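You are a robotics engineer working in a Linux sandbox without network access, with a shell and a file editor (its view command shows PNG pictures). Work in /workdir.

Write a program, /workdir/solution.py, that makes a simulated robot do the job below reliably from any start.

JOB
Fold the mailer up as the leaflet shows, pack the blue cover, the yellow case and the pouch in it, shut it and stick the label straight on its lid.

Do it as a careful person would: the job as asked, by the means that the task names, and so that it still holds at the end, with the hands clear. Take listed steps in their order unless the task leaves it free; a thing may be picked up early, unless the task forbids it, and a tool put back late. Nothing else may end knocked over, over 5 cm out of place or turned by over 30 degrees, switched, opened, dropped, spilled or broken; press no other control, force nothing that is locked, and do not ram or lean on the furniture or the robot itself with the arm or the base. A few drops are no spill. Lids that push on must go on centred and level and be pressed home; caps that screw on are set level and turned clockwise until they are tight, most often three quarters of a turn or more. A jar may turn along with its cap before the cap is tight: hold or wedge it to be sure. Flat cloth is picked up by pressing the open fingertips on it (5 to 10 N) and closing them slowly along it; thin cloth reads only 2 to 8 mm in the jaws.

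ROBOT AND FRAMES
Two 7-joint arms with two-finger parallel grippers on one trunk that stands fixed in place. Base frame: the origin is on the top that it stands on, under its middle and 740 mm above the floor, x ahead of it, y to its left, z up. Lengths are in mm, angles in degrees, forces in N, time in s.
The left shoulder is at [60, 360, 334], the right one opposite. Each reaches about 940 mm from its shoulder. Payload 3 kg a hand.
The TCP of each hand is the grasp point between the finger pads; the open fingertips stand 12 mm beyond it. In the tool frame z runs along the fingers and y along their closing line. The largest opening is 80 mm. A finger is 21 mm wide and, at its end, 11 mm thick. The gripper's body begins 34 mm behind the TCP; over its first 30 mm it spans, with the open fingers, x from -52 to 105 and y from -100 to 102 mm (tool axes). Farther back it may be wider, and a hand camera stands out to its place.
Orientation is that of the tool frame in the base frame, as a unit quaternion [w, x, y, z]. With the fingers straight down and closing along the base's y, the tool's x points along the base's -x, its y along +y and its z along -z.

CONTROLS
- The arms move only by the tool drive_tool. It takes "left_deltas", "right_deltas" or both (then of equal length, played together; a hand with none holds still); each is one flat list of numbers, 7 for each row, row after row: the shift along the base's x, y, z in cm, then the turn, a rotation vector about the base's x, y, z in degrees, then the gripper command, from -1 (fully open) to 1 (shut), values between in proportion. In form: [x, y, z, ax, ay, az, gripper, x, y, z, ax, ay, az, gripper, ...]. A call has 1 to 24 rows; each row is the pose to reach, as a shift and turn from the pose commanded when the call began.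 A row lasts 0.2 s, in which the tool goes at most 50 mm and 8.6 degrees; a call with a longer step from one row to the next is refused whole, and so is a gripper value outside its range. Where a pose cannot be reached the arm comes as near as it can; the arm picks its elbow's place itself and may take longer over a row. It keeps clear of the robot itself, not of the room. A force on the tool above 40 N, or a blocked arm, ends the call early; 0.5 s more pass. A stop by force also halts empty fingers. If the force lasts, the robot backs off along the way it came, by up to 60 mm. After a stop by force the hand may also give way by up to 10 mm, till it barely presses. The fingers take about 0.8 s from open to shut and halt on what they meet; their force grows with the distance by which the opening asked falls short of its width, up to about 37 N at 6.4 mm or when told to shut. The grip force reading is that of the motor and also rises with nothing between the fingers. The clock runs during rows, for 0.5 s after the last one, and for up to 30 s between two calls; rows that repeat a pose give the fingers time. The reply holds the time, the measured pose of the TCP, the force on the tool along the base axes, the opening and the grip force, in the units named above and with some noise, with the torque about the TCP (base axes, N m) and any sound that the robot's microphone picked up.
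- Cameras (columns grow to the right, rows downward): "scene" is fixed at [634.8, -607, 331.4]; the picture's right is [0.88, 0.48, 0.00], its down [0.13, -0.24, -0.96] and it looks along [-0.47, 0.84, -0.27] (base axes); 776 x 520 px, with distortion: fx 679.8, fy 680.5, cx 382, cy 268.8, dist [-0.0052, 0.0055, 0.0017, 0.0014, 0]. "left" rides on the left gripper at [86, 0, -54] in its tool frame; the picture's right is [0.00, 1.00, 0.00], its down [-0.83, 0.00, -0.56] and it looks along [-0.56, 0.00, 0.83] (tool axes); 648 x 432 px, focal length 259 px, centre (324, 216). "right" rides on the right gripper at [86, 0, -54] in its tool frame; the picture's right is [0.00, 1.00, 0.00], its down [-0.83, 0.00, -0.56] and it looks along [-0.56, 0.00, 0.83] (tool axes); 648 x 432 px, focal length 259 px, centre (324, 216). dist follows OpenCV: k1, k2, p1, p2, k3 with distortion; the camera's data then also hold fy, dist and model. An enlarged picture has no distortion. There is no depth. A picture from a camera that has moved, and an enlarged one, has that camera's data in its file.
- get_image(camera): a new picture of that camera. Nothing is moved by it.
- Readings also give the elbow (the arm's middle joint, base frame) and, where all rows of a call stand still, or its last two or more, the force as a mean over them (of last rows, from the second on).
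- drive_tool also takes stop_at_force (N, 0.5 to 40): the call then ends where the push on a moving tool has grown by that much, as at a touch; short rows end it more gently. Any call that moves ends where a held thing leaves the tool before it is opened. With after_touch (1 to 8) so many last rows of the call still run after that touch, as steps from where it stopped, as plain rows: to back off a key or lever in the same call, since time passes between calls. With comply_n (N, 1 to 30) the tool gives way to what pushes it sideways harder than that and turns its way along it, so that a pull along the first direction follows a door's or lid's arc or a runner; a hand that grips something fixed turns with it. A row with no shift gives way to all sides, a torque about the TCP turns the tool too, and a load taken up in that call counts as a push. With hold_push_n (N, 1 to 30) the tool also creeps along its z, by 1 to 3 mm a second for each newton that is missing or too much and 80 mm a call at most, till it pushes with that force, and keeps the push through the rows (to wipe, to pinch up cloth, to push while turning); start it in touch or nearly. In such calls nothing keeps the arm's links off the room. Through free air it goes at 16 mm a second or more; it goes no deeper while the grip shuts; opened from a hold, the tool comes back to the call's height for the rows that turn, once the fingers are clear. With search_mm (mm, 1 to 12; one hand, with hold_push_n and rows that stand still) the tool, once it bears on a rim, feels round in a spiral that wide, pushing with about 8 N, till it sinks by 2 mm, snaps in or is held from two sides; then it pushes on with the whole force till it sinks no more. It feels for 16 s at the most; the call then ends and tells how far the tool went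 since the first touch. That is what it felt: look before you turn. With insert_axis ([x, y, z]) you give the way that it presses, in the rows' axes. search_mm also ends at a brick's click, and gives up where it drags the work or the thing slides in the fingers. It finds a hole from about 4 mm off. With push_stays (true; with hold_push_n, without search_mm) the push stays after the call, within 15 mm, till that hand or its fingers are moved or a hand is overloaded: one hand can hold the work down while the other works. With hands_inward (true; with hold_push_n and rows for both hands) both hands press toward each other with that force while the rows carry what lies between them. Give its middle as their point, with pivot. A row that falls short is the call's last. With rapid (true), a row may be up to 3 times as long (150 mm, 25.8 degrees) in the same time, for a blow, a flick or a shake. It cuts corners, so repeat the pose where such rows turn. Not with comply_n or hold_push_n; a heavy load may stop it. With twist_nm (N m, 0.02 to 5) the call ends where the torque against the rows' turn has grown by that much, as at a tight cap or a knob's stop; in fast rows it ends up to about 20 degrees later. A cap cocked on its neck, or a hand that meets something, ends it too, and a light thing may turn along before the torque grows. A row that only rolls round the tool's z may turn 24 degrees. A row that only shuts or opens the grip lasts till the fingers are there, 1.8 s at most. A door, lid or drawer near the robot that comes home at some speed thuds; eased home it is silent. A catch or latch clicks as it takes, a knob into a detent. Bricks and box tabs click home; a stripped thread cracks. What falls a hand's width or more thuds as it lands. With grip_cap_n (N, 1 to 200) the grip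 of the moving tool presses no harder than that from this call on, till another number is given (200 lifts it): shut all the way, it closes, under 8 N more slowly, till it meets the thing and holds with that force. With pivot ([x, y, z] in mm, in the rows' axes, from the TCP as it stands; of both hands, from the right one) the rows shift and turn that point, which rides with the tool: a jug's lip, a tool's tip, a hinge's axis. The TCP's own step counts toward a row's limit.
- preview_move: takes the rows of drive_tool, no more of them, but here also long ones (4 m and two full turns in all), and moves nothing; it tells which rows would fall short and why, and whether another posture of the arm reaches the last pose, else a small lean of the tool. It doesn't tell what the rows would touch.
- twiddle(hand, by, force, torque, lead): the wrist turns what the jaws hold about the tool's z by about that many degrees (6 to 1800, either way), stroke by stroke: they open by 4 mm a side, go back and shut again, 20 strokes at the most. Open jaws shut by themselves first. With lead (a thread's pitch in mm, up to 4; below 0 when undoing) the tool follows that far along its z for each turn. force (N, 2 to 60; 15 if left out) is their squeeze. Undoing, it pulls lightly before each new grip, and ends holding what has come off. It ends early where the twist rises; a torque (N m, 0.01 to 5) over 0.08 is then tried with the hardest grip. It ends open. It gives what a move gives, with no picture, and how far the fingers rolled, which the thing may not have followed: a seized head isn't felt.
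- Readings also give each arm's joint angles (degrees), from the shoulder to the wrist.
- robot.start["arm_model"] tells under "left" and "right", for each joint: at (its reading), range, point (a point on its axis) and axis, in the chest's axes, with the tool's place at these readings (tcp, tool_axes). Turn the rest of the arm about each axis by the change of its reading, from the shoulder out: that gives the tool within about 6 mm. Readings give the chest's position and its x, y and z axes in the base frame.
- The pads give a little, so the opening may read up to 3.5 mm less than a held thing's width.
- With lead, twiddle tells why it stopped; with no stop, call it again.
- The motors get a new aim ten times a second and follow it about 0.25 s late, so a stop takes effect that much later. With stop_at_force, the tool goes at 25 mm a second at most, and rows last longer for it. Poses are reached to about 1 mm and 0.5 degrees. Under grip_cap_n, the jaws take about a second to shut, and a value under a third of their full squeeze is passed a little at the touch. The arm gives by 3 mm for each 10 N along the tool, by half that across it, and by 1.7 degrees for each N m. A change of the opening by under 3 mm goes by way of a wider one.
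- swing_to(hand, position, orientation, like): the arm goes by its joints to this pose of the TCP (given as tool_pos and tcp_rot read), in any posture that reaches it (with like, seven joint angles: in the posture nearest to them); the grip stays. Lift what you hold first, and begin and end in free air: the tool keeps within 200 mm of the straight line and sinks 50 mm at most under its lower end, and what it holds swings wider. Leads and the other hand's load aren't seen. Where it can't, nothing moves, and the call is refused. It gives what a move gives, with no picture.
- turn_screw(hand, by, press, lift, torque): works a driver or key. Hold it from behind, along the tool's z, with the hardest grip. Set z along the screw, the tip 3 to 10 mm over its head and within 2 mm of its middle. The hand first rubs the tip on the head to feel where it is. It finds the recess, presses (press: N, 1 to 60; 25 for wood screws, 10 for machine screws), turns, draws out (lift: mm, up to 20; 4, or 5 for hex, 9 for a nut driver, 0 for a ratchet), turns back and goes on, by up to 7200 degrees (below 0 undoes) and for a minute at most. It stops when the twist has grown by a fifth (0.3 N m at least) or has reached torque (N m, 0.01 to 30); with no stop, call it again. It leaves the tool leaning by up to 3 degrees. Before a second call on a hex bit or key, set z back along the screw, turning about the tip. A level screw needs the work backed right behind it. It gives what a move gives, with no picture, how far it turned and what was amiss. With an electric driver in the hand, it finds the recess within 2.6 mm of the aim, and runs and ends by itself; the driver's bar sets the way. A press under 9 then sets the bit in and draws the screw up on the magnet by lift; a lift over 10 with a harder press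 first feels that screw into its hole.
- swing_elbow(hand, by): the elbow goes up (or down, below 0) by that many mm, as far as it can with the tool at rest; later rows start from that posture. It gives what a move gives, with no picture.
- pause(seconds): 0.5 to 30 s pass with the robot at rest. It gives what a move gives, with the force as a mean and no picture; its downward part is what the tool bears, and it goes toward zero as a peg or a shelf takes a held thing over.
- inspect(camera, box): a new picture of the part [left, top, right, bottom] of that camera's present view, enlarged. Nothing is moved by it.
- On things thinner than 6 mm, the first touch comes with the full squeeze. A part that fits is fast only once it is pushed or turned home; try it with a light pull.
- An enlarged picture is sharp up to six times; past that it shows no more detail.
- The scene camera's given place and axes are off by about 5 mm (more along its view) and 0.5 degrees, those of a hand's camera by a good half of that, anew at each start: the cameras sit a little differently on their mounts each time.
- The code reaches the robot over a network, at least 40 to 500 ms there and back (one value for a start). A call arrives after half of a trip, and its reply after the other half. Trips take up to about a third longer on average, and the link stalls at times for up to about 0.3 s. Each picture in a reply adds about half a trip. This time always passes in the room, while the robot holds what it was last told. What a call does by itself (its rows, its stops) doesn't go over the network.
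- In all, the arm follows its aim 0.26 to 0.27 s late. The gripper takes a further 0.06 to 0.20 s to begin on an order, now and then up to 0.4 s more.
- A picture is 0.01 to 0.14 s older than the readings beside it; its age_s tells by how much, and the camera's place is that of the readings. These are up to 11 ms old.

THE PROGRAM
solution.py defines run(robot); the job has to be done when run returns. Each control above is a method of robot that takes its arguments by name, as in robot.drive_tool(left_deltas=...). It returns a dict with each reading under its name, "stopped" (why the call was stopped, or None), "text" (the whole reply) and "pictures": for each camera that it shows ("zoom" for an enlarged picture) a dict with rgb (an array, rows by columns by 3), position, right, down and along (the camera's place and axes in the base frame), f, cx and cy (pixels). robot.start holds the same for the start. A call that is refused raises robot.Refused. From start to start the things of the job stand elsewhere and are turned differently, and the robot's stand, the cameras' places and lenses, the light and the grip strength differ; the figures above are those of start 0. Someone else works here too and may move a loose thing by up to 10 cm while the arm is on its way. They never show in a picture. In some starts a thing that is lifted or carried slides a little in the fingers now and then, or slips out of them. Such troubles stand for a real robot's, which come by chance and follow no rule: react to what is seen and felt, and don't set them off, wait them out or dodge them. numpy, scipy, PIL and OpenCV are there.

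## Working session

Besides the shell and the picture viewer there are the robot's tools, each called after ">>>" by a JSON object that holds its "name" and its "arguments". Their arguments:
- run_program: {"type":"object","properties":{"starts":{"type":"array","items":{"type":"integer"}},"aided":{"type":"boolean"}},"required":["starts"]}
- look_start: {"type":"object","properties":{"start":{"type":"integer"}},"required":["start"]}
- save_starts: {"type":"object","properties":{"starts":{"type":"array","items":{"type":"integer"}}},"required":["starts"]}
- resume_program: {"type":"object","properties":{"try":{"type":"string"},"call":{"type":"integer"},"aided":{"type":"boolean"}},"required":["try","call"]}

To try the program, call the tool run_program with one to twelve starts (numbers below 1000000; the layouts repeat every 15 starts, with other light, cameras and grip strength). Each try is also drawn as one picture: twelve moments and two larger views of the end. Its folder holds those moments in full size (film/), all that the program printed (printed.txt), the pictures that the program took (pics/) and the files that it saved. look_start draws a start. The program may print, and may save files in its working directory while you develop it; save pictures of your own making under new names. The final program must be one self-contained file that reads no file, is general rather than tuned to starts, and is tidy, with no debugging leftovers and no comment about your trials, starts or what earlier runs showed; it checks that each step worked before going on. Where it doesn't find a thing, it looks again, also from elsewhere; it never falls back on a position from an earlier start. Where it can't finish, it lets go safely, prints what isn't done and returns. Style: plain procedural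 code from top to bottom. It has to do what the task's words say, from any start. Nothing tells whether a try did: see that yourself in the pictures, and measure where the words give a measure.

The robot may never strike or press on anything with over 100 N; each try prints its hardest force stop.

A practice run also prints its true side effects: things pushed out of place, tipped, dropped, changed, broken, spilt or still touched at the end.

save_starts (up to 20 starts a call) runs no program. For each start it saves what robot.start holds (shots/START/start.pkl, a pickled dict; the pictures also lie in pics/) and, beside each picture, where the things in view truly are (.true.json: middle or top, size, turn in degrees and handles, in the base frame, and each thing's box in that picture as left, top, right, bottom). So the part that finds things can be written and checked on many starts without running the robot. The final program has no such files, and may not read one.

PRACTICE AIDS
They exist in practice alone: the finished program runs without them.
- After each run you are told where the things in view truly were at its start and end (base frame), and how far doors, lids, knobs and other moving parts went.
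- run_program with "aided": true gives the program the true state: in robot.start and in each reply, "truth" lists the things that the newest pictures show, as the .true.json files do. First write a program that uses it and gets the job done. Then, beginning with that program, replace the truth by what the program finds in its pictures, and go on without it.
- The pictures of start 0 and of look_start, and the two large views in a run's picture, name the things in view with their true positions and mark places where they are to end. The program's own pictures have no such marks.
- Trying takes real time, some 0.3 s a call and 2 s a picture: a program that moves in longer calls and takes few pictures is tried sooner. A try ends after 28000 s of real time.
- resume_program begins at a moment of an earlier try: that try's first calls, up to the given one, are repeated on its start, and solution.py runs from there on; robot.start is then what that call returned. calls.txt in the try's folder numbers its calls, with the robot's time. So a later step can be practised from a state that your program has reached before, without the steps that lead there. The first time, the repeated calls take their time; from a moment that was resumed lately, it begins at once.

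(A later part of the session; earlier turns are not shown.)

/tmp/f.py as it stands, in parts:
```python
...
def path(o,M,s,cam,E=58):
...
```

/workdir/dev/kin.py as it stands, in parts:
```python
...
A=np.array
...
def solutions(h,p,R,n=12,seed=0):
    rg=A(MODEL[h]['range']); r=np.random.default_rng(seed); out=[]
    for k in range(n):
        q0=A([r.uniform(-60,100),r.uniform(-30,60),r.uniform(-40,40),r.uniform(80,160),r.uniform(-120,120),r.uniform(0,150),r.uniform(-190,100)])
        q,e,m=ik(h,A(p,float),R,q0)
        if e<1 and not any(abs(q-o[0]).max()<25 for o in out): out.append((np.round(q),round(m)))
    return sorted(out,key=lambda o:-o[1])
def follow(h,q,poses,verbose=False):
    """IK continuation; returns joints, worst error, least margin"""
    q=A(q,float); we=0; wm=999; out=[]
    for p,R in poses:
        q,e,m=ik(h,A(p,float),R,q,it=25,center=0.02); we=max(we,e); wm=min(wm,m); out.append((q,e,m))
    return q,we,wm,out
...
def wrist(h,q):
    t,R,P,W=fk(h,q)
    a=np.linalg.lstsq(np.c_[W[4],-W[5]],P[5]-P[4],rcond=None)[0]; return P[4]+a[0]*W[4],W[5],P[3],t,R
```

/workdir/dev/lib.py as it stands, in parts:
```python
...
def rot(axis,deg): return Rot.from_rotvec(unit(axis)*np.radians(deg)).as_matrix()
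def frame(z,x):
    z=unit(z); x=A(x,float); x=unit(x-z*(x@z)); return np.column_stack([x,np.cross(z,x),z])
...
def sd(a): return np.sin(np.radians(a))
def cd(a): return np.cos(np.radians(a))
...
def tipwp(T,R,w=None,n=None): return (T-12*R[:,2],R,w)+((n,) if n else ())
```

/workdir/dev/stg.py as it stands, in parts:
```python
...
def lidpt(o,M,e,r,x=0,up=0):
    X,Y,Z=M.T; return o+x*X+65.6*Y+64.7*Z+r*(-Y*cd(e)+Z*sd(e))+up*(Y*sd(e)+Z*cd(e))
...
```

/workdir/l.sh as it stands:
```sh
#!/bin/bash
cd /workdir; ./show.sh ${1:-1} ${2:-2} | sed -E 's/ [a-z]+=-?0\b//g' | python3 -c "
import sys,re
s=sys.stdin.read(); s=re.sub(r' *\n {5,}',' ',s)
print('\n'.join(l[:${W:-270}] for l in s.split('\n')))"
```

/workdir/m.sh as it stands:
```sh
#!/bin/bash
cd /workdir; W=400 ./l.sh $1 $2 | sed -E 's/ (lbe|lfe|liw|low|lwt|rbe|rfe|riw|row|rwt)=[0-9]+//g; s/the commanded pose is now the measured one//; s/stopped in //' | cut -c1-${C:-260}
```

>>> {"name": "resume_program", "arguments": {"try": "050_start11", "call": 172, "aided": true}}

```text
start 11: the program crashed; ended at 427 s after 4 calls; force stops 0; side effects: order label is still touched; picture: runs/051_start11/film.png
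truly, at the start (base frame, mm): mailer middle [254.0, 264.0, 2.0], turned 91.0 degrees; blue cover middle [135.0, -120.0, 14.0], turned 88.0 degrees; mailer inside top [250.0, 263.0, 3.0], turned 91.0 degrees; yellow case middle [212.0, -122.0, 14.0], turned 88.0 degrees; pouch middle [285.0, -124.0, 14.0], turned 88.0 degrees; label middle [233.0, 601.0, 75.0], turned 101.0 degrees; mailer right front ear middle [341.0, 397.0, 2.0], turned to -0.0 degrees (shut 90.0, open 0.0); mailer right inner wall middle [250.0, 473.0, 2.0], turned to 0.0 degrees (shut 90.0, open 0.0); mailer right wall top middle [251.0, 438.0, 2.0], turned to 0.0 degrees (shut 90.0, open 0.0); mailer right outer wall middle [251.0, 403.0, 2.0], turned to -0.0 degrees (shut 90.0, open 0.0); mailer front wall middle [345.0, 265.0, 2.0], turned to -0.0 degrees (shut 90.0, open 0.0); label feeder middle [196.0, 594.0, 38.0], turned 101.0 degrees; mailer left front ear middle [346.0, 134.0, 2.0], turned to -0.0 degrees (shut 90.0, open 0.0); mailer right back ear middle [162.0, 393.0, 2.0], turned to 0.0 degrees (shut 90.0, open 0.0)
truly, at the end (base frame, mm): mailer middle [300.0, 153.0, 2.0], turned 56.0 degrees; blue cover middle [302.0, 152.0, 11.0], turned 56.0 degrees; yellow case middle [304.0, 152.0, 27.0], turned 55.0 degrees; pouch middle [302.0, 154.0, 43.0], turned 56.0 degrees; mailer right lid wing middle [302.0, 270.0, 127.0], turned to 88.8 degrees (shut 90.0, open 0.0); mailer lid middle [229.0, 202.0, 118.0], turned to -15.8 degrees (shut 90.0, open 0.0); mailer tuck flap middle [203.0, 220.0, 197.0], turned to 0.4 degrees (shut 90.0, open 0.0); mailer back wall middle [249.0, 188.0, 33.0], turned to 84.2 degrees (shut 90.0, open 0.0); mailer right wall top middle [360.0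, 240.0, 65.0], turned to 89.4 degrees (shut 90.0, open 0.0); mailer right inner wall middle [358.0, 237.0, 34.0], turned to 90.0 degrees (shut 90.0, open 0.0); mailer right outer wall middle [362.0, 243.0, 33.0], turned to 89.5 degrees (shut 90.0, open 0.0); mailer right front ear middle [389.0, 220.0, 34.0], turned to 89.5 degrees (shut 90.0, open 0.0); mailer left lid wing middle [192.0, 110.0, 127.0], turned to 89.7 degrees (shut 90.0, open 0.0); mailer left back ear middle [211.0, 87.0, 34.0], turned to 89.5 degrees (shut 90.0, open 0.0); mailer front wall middle [352.0, 118.0, 33.0], turned to 84.2 degrees (shut 90.0, open 0.0); mailer left wall top middle [241.0, 66.0, 65.0], turned to 80.3 degrees (shut 90.0, open 0.0)
truly, parts that move: mailer right front ear turns from 90 (shut) to 0 (open) degrees: -0 at the start, -0 to 89.5 on the way, 89.5 at the end; mailer right inner wall turns from 90 (shut) to 0 (open) degrees: 0 at the start, 0 to 90 on the way, 90 at the end; mailer right wall top turns from 90 (shut) to 0 (open) degrees: 0 at the start, 0 to 89.4 on the way, 89.4 at the end; mailer right outer wall turns from 90 (shut) to 0 (open) degrees: -0 at the start, -0 to 89.5 on the way, 89.5 at the end; mailer front wall turns from 90 (shut) to 0 (open) degrees: -0 at the start, -0 to 84.2 on the way, 84.2 at the end; mailer left front ear turns from 90 (shut) to 0 (open) degrees: -0 at the start, -0 to 89.5 on the way, 89.5 at the end; mailer right back ear turns from 90 (shut) to 0 (open) degrees: 0 at the start, 0 to 89.5 on the way, 89.5 at the end; mailer back wall turns from 90 (shut) to 0 (open) degrees: 84.3 at the start, 84.2 to 84.3 on the way, 84.2 at the end
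Traceback (most recent call last):
  File "solution.py", line 6, in run
    tuck_crease(o,M,lid_e()); snap('scene')
    ~~~~~~~~~~~^^^^^^^^^^^^^
  File "/workdir/dev/stg.py", line 312, in tuck_crease
    swing('right',p+20*Z,R,like=[52,19,27,104,-16,62,28])
    ~~~~~^^^^^^^^^^^^^^^^^^^^^^^^^^^^^^^^^^^^^^^^^^^^^^^^
  File "/workdir/dev/lib.py", line 94, in swing
    r=take(st.robot.swing_to(hand=h,position=[float(x) for x in p],orientation=[float(q[3]),*map(float,q[:3])],**kw))
           ~~~~~~~~~~~~~~~~~^^^^^^^^^^^^^^^^^^^^^^^^^^^^^^^^^^^^^^^^^^^^^^^^^^^^^^^^^^^^^^^^^^^^^^^^^^^^^^^^^^^^^^^^
Refused: it found no way there; nothing moved
```

```bash
cd /workdir; C=260 ./m.sh 0.6 4
```

```text
runs/051_start11
[1] snap scene M[300, 153, 2] y56 t0 bw=84 l=-16 rlw=89
[2 t422]  | L [419.1, 418.9, 216.4] F[-0.2, 0.1, -0.0] w0.0 | R [480.0, -399.3, 249.4] F[-0.1, -0.1, -0.0] w50.3 M[300, 153, 2] y56 t0 bw=84 l=-16 rlw=89
[3 t427] swing q=[-13.6, 30.4, -16.9, 151.8, 39.4, 98.5, 40.4] | L [227.0, 328.7, 112.3] F[-2.0, -2.2, 1.5] w0.0 STOP:stopped (left hand): the arm was blocked (hand on something outside);  the left wrist leant on something, up to 43 N: hardest press of base, t
    return self._answer() ~~~~~~~~~~~~^^
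Refused: it found no way there; nothing moved
```

View /tmp/a.png

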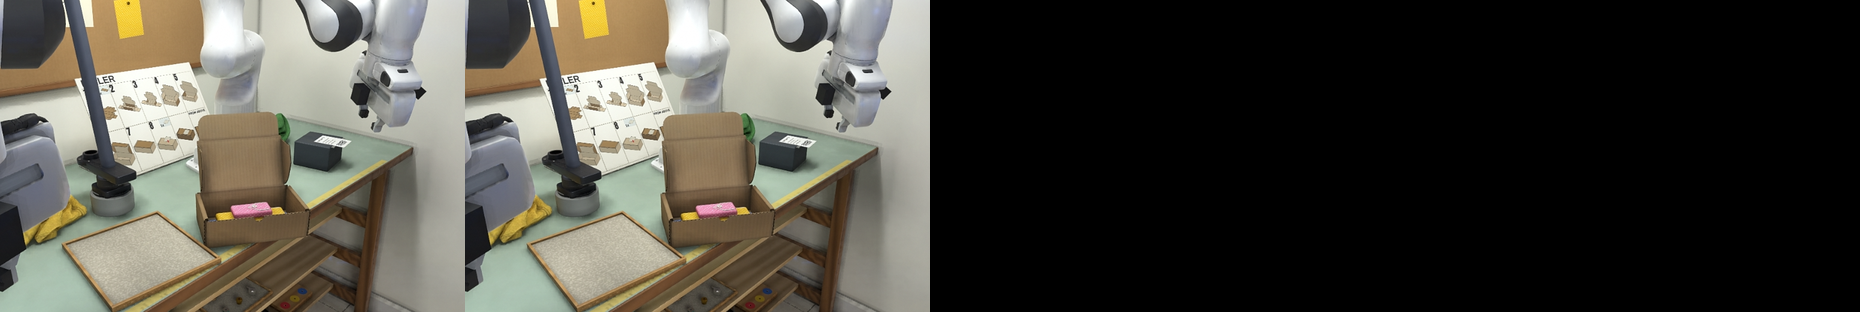

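```bash
cd /workdir; cat >> dev/stg.py <<'EOF'
def backer(o,M,e,back=0,s=82,x=40,ang=24,p=32):
    X,Y,Z=M.T; l=-Y*cd(e)+Z*sd(e); n=-Y*sd(e)-Z*cd(e); R=frame((-X*cd(p)-l*sd(p))*cd(ang)+n*sd(ang),n)
    return tipwp(lidpt(o,M,e,s,x,3+min(back,20))-10.5*R[:,0]+back*X,R,0)
EOF
cat >> dev/kin.py <<'EOF'
def lowest(h,q):
    """rough lowest points of the wrist links"""
    c,a6,el,t,R=wrist(h,q); f=t-210*R[:,2]
    return np.round(c),round(min(c[2]-60,(c-90*a6)[2]-50,f[2]-55))
EOF
cat > /tmp/t.py <<'EOF'
import sys; sys.path.insert(0,'/workdir/dev')
from stg import *; import kin
for pos in[(300,153,56),(300,153,48)]:
  for p in(25,35):
    o=A([*pos[:2],0.]); M=rot(Z,pos[2]); print(pos,p)
    for q,m in kin.solutions('left',*backer(o,M,111,p=p)[:2],16)[:4]: print('  ',q.astype(int).tolist(),m,kin.lowest('left',q), kin.follow('left',q,[backer(o,M,111,b,p=p)[:2] for b in(40,80,130)])[0].round())
print(kin.lowest('left',[-13.6, 30.4, -16.9, 151.8, 39.4, 98.5, 40.4]))
EOF
python3 /tmp/t.py
```

```text
(300, 153, 56) 25
(300, 153, 56) 35
   [93, -55, -143, 159, -154, -32, -109] 1 (array([245., 476., 132.]), 58) [  89.  -56. -138.  137. -164.  -33.  -92.]
(300, 153, 48) 25
   [50, 15, -67, 168, 64, 93, 59] 6 (array([283., 442., 268.]), 128) [ 29.  35. -60. 147.  58. 110.  54.]
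   [13, 6, -34, 169, 59, 83, 63] 5 (array([275., 446., 269.]), 129) [  8.  23. -41. 148.  51.  98.  62.]
   [-29, 5, 7, 170, 57, 80, 65] 4 (array([269., 444., 266.]), 126) [-31.  17.  -4. 150.  44.  88.  69.]
(300, 153, 48) 35
(array([315., 522., 185.]), 43)
```

```bash
cd /workdir; ls; wc -l dev/*.py
```

```text
dev
dry.py
l.sh
m.sh
mont.py
pics
runs
shots
show.sh
solution.py
start0
   87 dev/kin.py
  145 dev/lib.py
  334 dev/stg.py
   23 dev/tools.py
  589 total
```

```bash
cd /workdir; cat dev/lib.py; cat solution.py
```

```text
import numpy as np, json, pickle
from scipy.spatial.transform import Rotation as Rot
from PIL import Image
A=np.array
class S: pass
st=S(); st.strict=True
def unit(v):
    v=A(v,float); return v/np.linalg.norm(v)
def rot(axis,deg): return Rot.from_rotvec(unit(axis)*np.radians(deg)).as_matrix()
def frame(z,x):
    z=unit(z); x=A(x,float); x=unit(x-z*(x@z)); return np.column_stack([x,np.cross(z,x),z])
def az(d): return A([np.cos(np.radians(d)),np.sin(np.radians(d)),0])
def down(psi): return frame([0,0,-1],az(psi))
def meas(h,r=None):
    r=r or st.r; q=r[h+'_tcp_rot']
    return A(r[h+'_tool_pos'],float),Rot.from_quat([q[1],q[2],q[3],q[0]]).as_matrix()
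def init(robot):
    st.robot=robot; st.r=robot.start; st.cmd={}; st.grip={}; st.truth={}; st.bias={}; st.n=0; st.log=open('log.txt','a')
    if 'left_tool_pos' not in st.r: st.r=robot.pause(seconds=0.5)
    for h in('left','right'):
        st.cmd[h]=meas(h); w=st.r[h+'_width']; st.grip[h]=0 if st.r[h+'_gripper_force']>8 else w
    take(st.r)
def log(*a):
    print(*a,file=st.log,flush=True)
def take(r):
    if 'left_tool_pos' in r: st.r=r
    for t in r.get('truth') or []: st.truth[t['name']]=t
    st.seen=[t['name'] for t in r.get('truth') or []]
    st.n+=1
    return r
def angles():
    s=''
    for n in sorted(st.seen):
        t=st.truth[n]
        if 'now' in t: s+=' %s=%.0f'%(''.join(w[0] for w in n.split()[1:])+('t' if 'tuck' in n else ''),t['now'])
    m=st.truth.get('mailer')
    if m: s='M%s y%.0f t%s'%([int(v) for v in m['centre']],m['yaw'],m['tilt'])+s
    return s
def status(tag,hands=('left','right')):
    r=st.r; s='[%d t%.0f] %s'%(st.n-1,r['time'],tag)
    for h in hands:
        f=r.get(h+'_mean force',r[h+'_wrist_force'])
        s+=' | %s %s F%s w%.1f'%(h[0].upper(),np.round(r[h+'_tool_pos'],1).tolist(),np.round(f,1).tolist(),r[h+'_width'])
    if r['stopped']: s+=' STOP:'+('touch' if 'as was asked' in r['stopped'] else r['stopped'][:150])
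    extra=[k+':'+str(r[k]) for k in r if not k.startswith(('left_','right_','chest','left joints','right joints','stopped in','stops so far')) and k not in('stopped','text','time','truth','pictures')]
    log(s,' '.join(extra),'\n      ',angles())
def expand(h,wps,v,w):
    p,R=st.cmd[h]; g=st.grip[h]; out=[]
    for wp in wps:
        p1=p if wp[0] is None else A(wp[0],float); R1=R if wp[1] is None else wp[1]
        g1=g if len(wp)<3 or wp[2] is None else wp[2]
        out.append((p,R,p1,R1,g1,wp[3] if len(wp)>3 else max(1,int(np.ceil(max(np.linalg.norm(p1-p)/v,np.degrees(Rot.from_matrix(R1@R.T).magnitude())/w)-1e-6)))))
        p,R,g=p1,R1,g1
    return out
def go(left=None,right=None,v=40,w=8,tag='',**kw):
    """waypoints (p,R,width[,rows]); both hands are synchronised waypoint by waypoint"""
    W={h:x for h,x in(('left',left),('right',right)) if x}
    seg={h:expand(h,x,v,w) for h,x in W.items()}
    rows={h:[] for h in W}
    for i in range(max(len(s) for s in seg.values())):
        n=max(s[i][5] for s in seg.values() if i<len(s))
        for h,s in seg.items():
            if i>=len(s): rows[h]+=[rows[h][-1]]*n; continue
            p,R,p1,R1,g,_=s[i]; rv=Rot.from_matrix(R1@R.T).as_rotvec()
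            rows[h]+=[(p+(p1-p)*k/n,Rot.from_rotvec(rv*k/n).as_matrix()@R,g) for k in range(1,n+1)]
    N=len(next(iter(rows.values()))); a=0; heard=[]
    while a<N:
        args={}
        for h in W:
            p0,R0=st.cmd[h]; p0=p0+st.bias.pop(h,0)
            args[h+'_deltas']=[float(x) for p,R,g in rows[h][a:a+24] for x in [*(p-p0)/10,*np.degrees(Rot.from_matrix(R@R0.T).as_rotvec()),np.clip(1-g/40,-1,1)]]
        r=take(st.robot.drive_tool(**args,**kw)); why=r['stopped'] or ''
        if 'heard' in r: heard.append(r['heard'])
        for h in W:
            p,R,g=rows[h][a:a+24][-1]; st.grip[h]=g
            pm,Rm=meas(h); f=A(r[h+'_wrist_force'])
            if 'out of reach' in r['text']: log('   REACH',h,np.round(pm-p,1),[l for l in r['text'].split('\n') if 'reach' in l])
            if why or kw.get('hold_push_n') or kw.get('comply_n'): st.cmd[h]=(pm,Rm)
            elif np.linalg.norm(f)<2.5 and np.linalg.norm(pm-p)<6: st.cmd[h]=(p,R); st.bias[h]=0.5*(pm-p)
            else: st.cmd[h]=(p,R)
        status(tag)
        if 'left the tool' in why:
            a+=int(why.split('row ')[1].split()[0]); continue
        if why and not kw.get('stop_at_force') or 'out of reach' in r['text']:
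            if st.strict: snap('scene'); raise SystemExit('stopped: '+tag)
        if why: break
        a+=24
    if heard: r['heard']=heard
    return r
def go1(h,wps,**kw): return go(**{h:wps},**kw)
def swing(h,p,R,like=None,tag='swing'):
    q=Rot.from_matrix(R).as_quat()
    kw={} if like is None else {'like':[float(x) for x in like]}
    r=take(st.robot.swing_to(hand=h,position=[float(x) for x in p],orientation=[float(q[3]),*map(float,q[:3])],**kw))
    st.cmd[h]=(A(p,float),R) if np.linalg.norm(meas(h)[0]-p)<3 else meas(h)
    status(tag+' q=%s'%r[h+'_joint angles'],[h]); return r
def pause(s=0.5,tag='pause'):
    r=take(st.robot.pause(seconds=s)); status(tag); return r
def snap(cam,box=None):
    r=take(st.robot.get_image(camera=cam) if box is None else st.robot.inspect(camera=cam,box=[int(b) for b in box]))
    log('[%d] snap'%(st.n-1),cam,'\n      ',angles())
    return r['pictures'][cam if box is None else 'zoom']
def proj(c,P):
    d=A(P,float)-A(c['position']); z=d@A(c['along'])
    return np.stack([c['cx']+c['f']*(d@A(c['right']))/z,c['cy']+c.get('fy',c['f'])*(d@A(c['down']))/z],-1)
def zoom(cam,P,half):
    c=st.robot.start['pictures'][cam] if cam=='scene' and 'scene' in st.robot.start.get('pictures',{}) else st.scene
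    u,v=proj(c,P); d=half*c['f']/np.linalg.norm(A(P)-c['position'])
    return snap(cam,[max(0,u-d),max(0,v-d*.67),min(776,u+d),min(520,v+d*.67)])
def lookpose(c,u,tilt=0):
    """hand pose that puts its camera at c looking straight down, fingers toward azimuth u"""
    uu=az(u); Z=A([0,0,1.])
    R=frame(-0.8267*Z+0.5625*uu,0.5625*Z+0.8267*uu)
    R=rot(np.cross(uu,Z),tilt)@R
    return A(c,float)-R@A([86,0,-54.]),R
def mframe():
    m=st.truth['mailer']; o=A([m['centre'][0],m['centre'][1],0.]); M=rot([0,0,1],m['yaw']); return o,M
def arc(p,R,c,ax,a0,a1,step=6):
    n=max(1,int(np.ceil(abs(a1-a0)/step)))
    return [(c+rot(ax,a)@(p-c),rot(ax,a)@R,None,1) for a in np.linspace(a0,a1,n+1)[1:]]
def moment(h): 
    return np.round(st.r[h+'_moment'],2).tolist()
Z=A([0,0,1.])
def touch(h,d,dist=15,f=3,v=3):
    p,R=st.cmd[h]; r=go1(h,[(p+unit(d)*dist,R)],v=v,stop_at_force=f,tag='touch'); return bool(r['stopped'])
def step(h,d,v=20,n=None,**kw):
    p,R=st.cmd[h]; return go1(h,[(p+A(d,float),R,None)+((n,) if n else ())],v=v,**kw)
def hold(h,f,n=6):
    p,R=st.cmd[h]; return go1(h,[(p,R,None,n)],hold_push_n=f,push_stays=True,tag='hold')
def sd(a): return np.sin(np.radians(a))
def cd(a): return np.cos(np.radians(a))
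def slerp(R0,R1,t): return Rot.from_rotvec(Rot.from_matrix(R1@R0.T).as_rotvec()*np.clip(t,0,1)).as_matrix()@R0
def slide(h,o,M,poses,n=None,**kw):
    """carry the blank at (o,M), held by h, through (x,y,yaw) poses"""
    p,R=st.cmd[h]; pl=M.T@(p-o); Rl=M.T@R; cur=A([o[0],o[1],np.degrees(np.arctan2(M[1,0],M[0,0]))]); w=[]
    for q in poses:
        q=A(q,float); d=q-cur; d[2]=(d[2]+180)%360-180; k=int(max(np.linalg.norm(d[:2])/15,abs(d[2])/4))+1
        for i in range(1,k+1):
            c=cur+d*i/k; Mi=rot(Z,c[2]); w.append((A([c[0],c[1],0])+Mi@pl,Mi@Rl,None,1))
        cur=cur+d
    go1(h,w,tag='slide',**kw); return A([cur[0],cur[1],0]),rot(Z,cur[2])
def joints(h): return np.round(st.r[h+'_joint angles']).astype(int).tolist()
import pickle
def scene_of(s): return pickle.load(open('/workdir/shots/%d/start.pkl'%s,'rb'))['pictures']['scene']
def tipwp(T,R,w=None,n=None): return (T-12*R[:,2],R,w)+((n,) if n else ())
import sys; sys.path.insert(0,'/workdir/dev')
from stg import *
def run(robot):
    init(robot); st.scene=scene_of(11); st.grip['right']=40; st.grip['left']=47
    snap('scene'); o,M=mframe()
    tuck_crease(o,M,lid_e()); snap('scene')
    o,M=mframe(); lid_shut(o,M,lid_e())
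```

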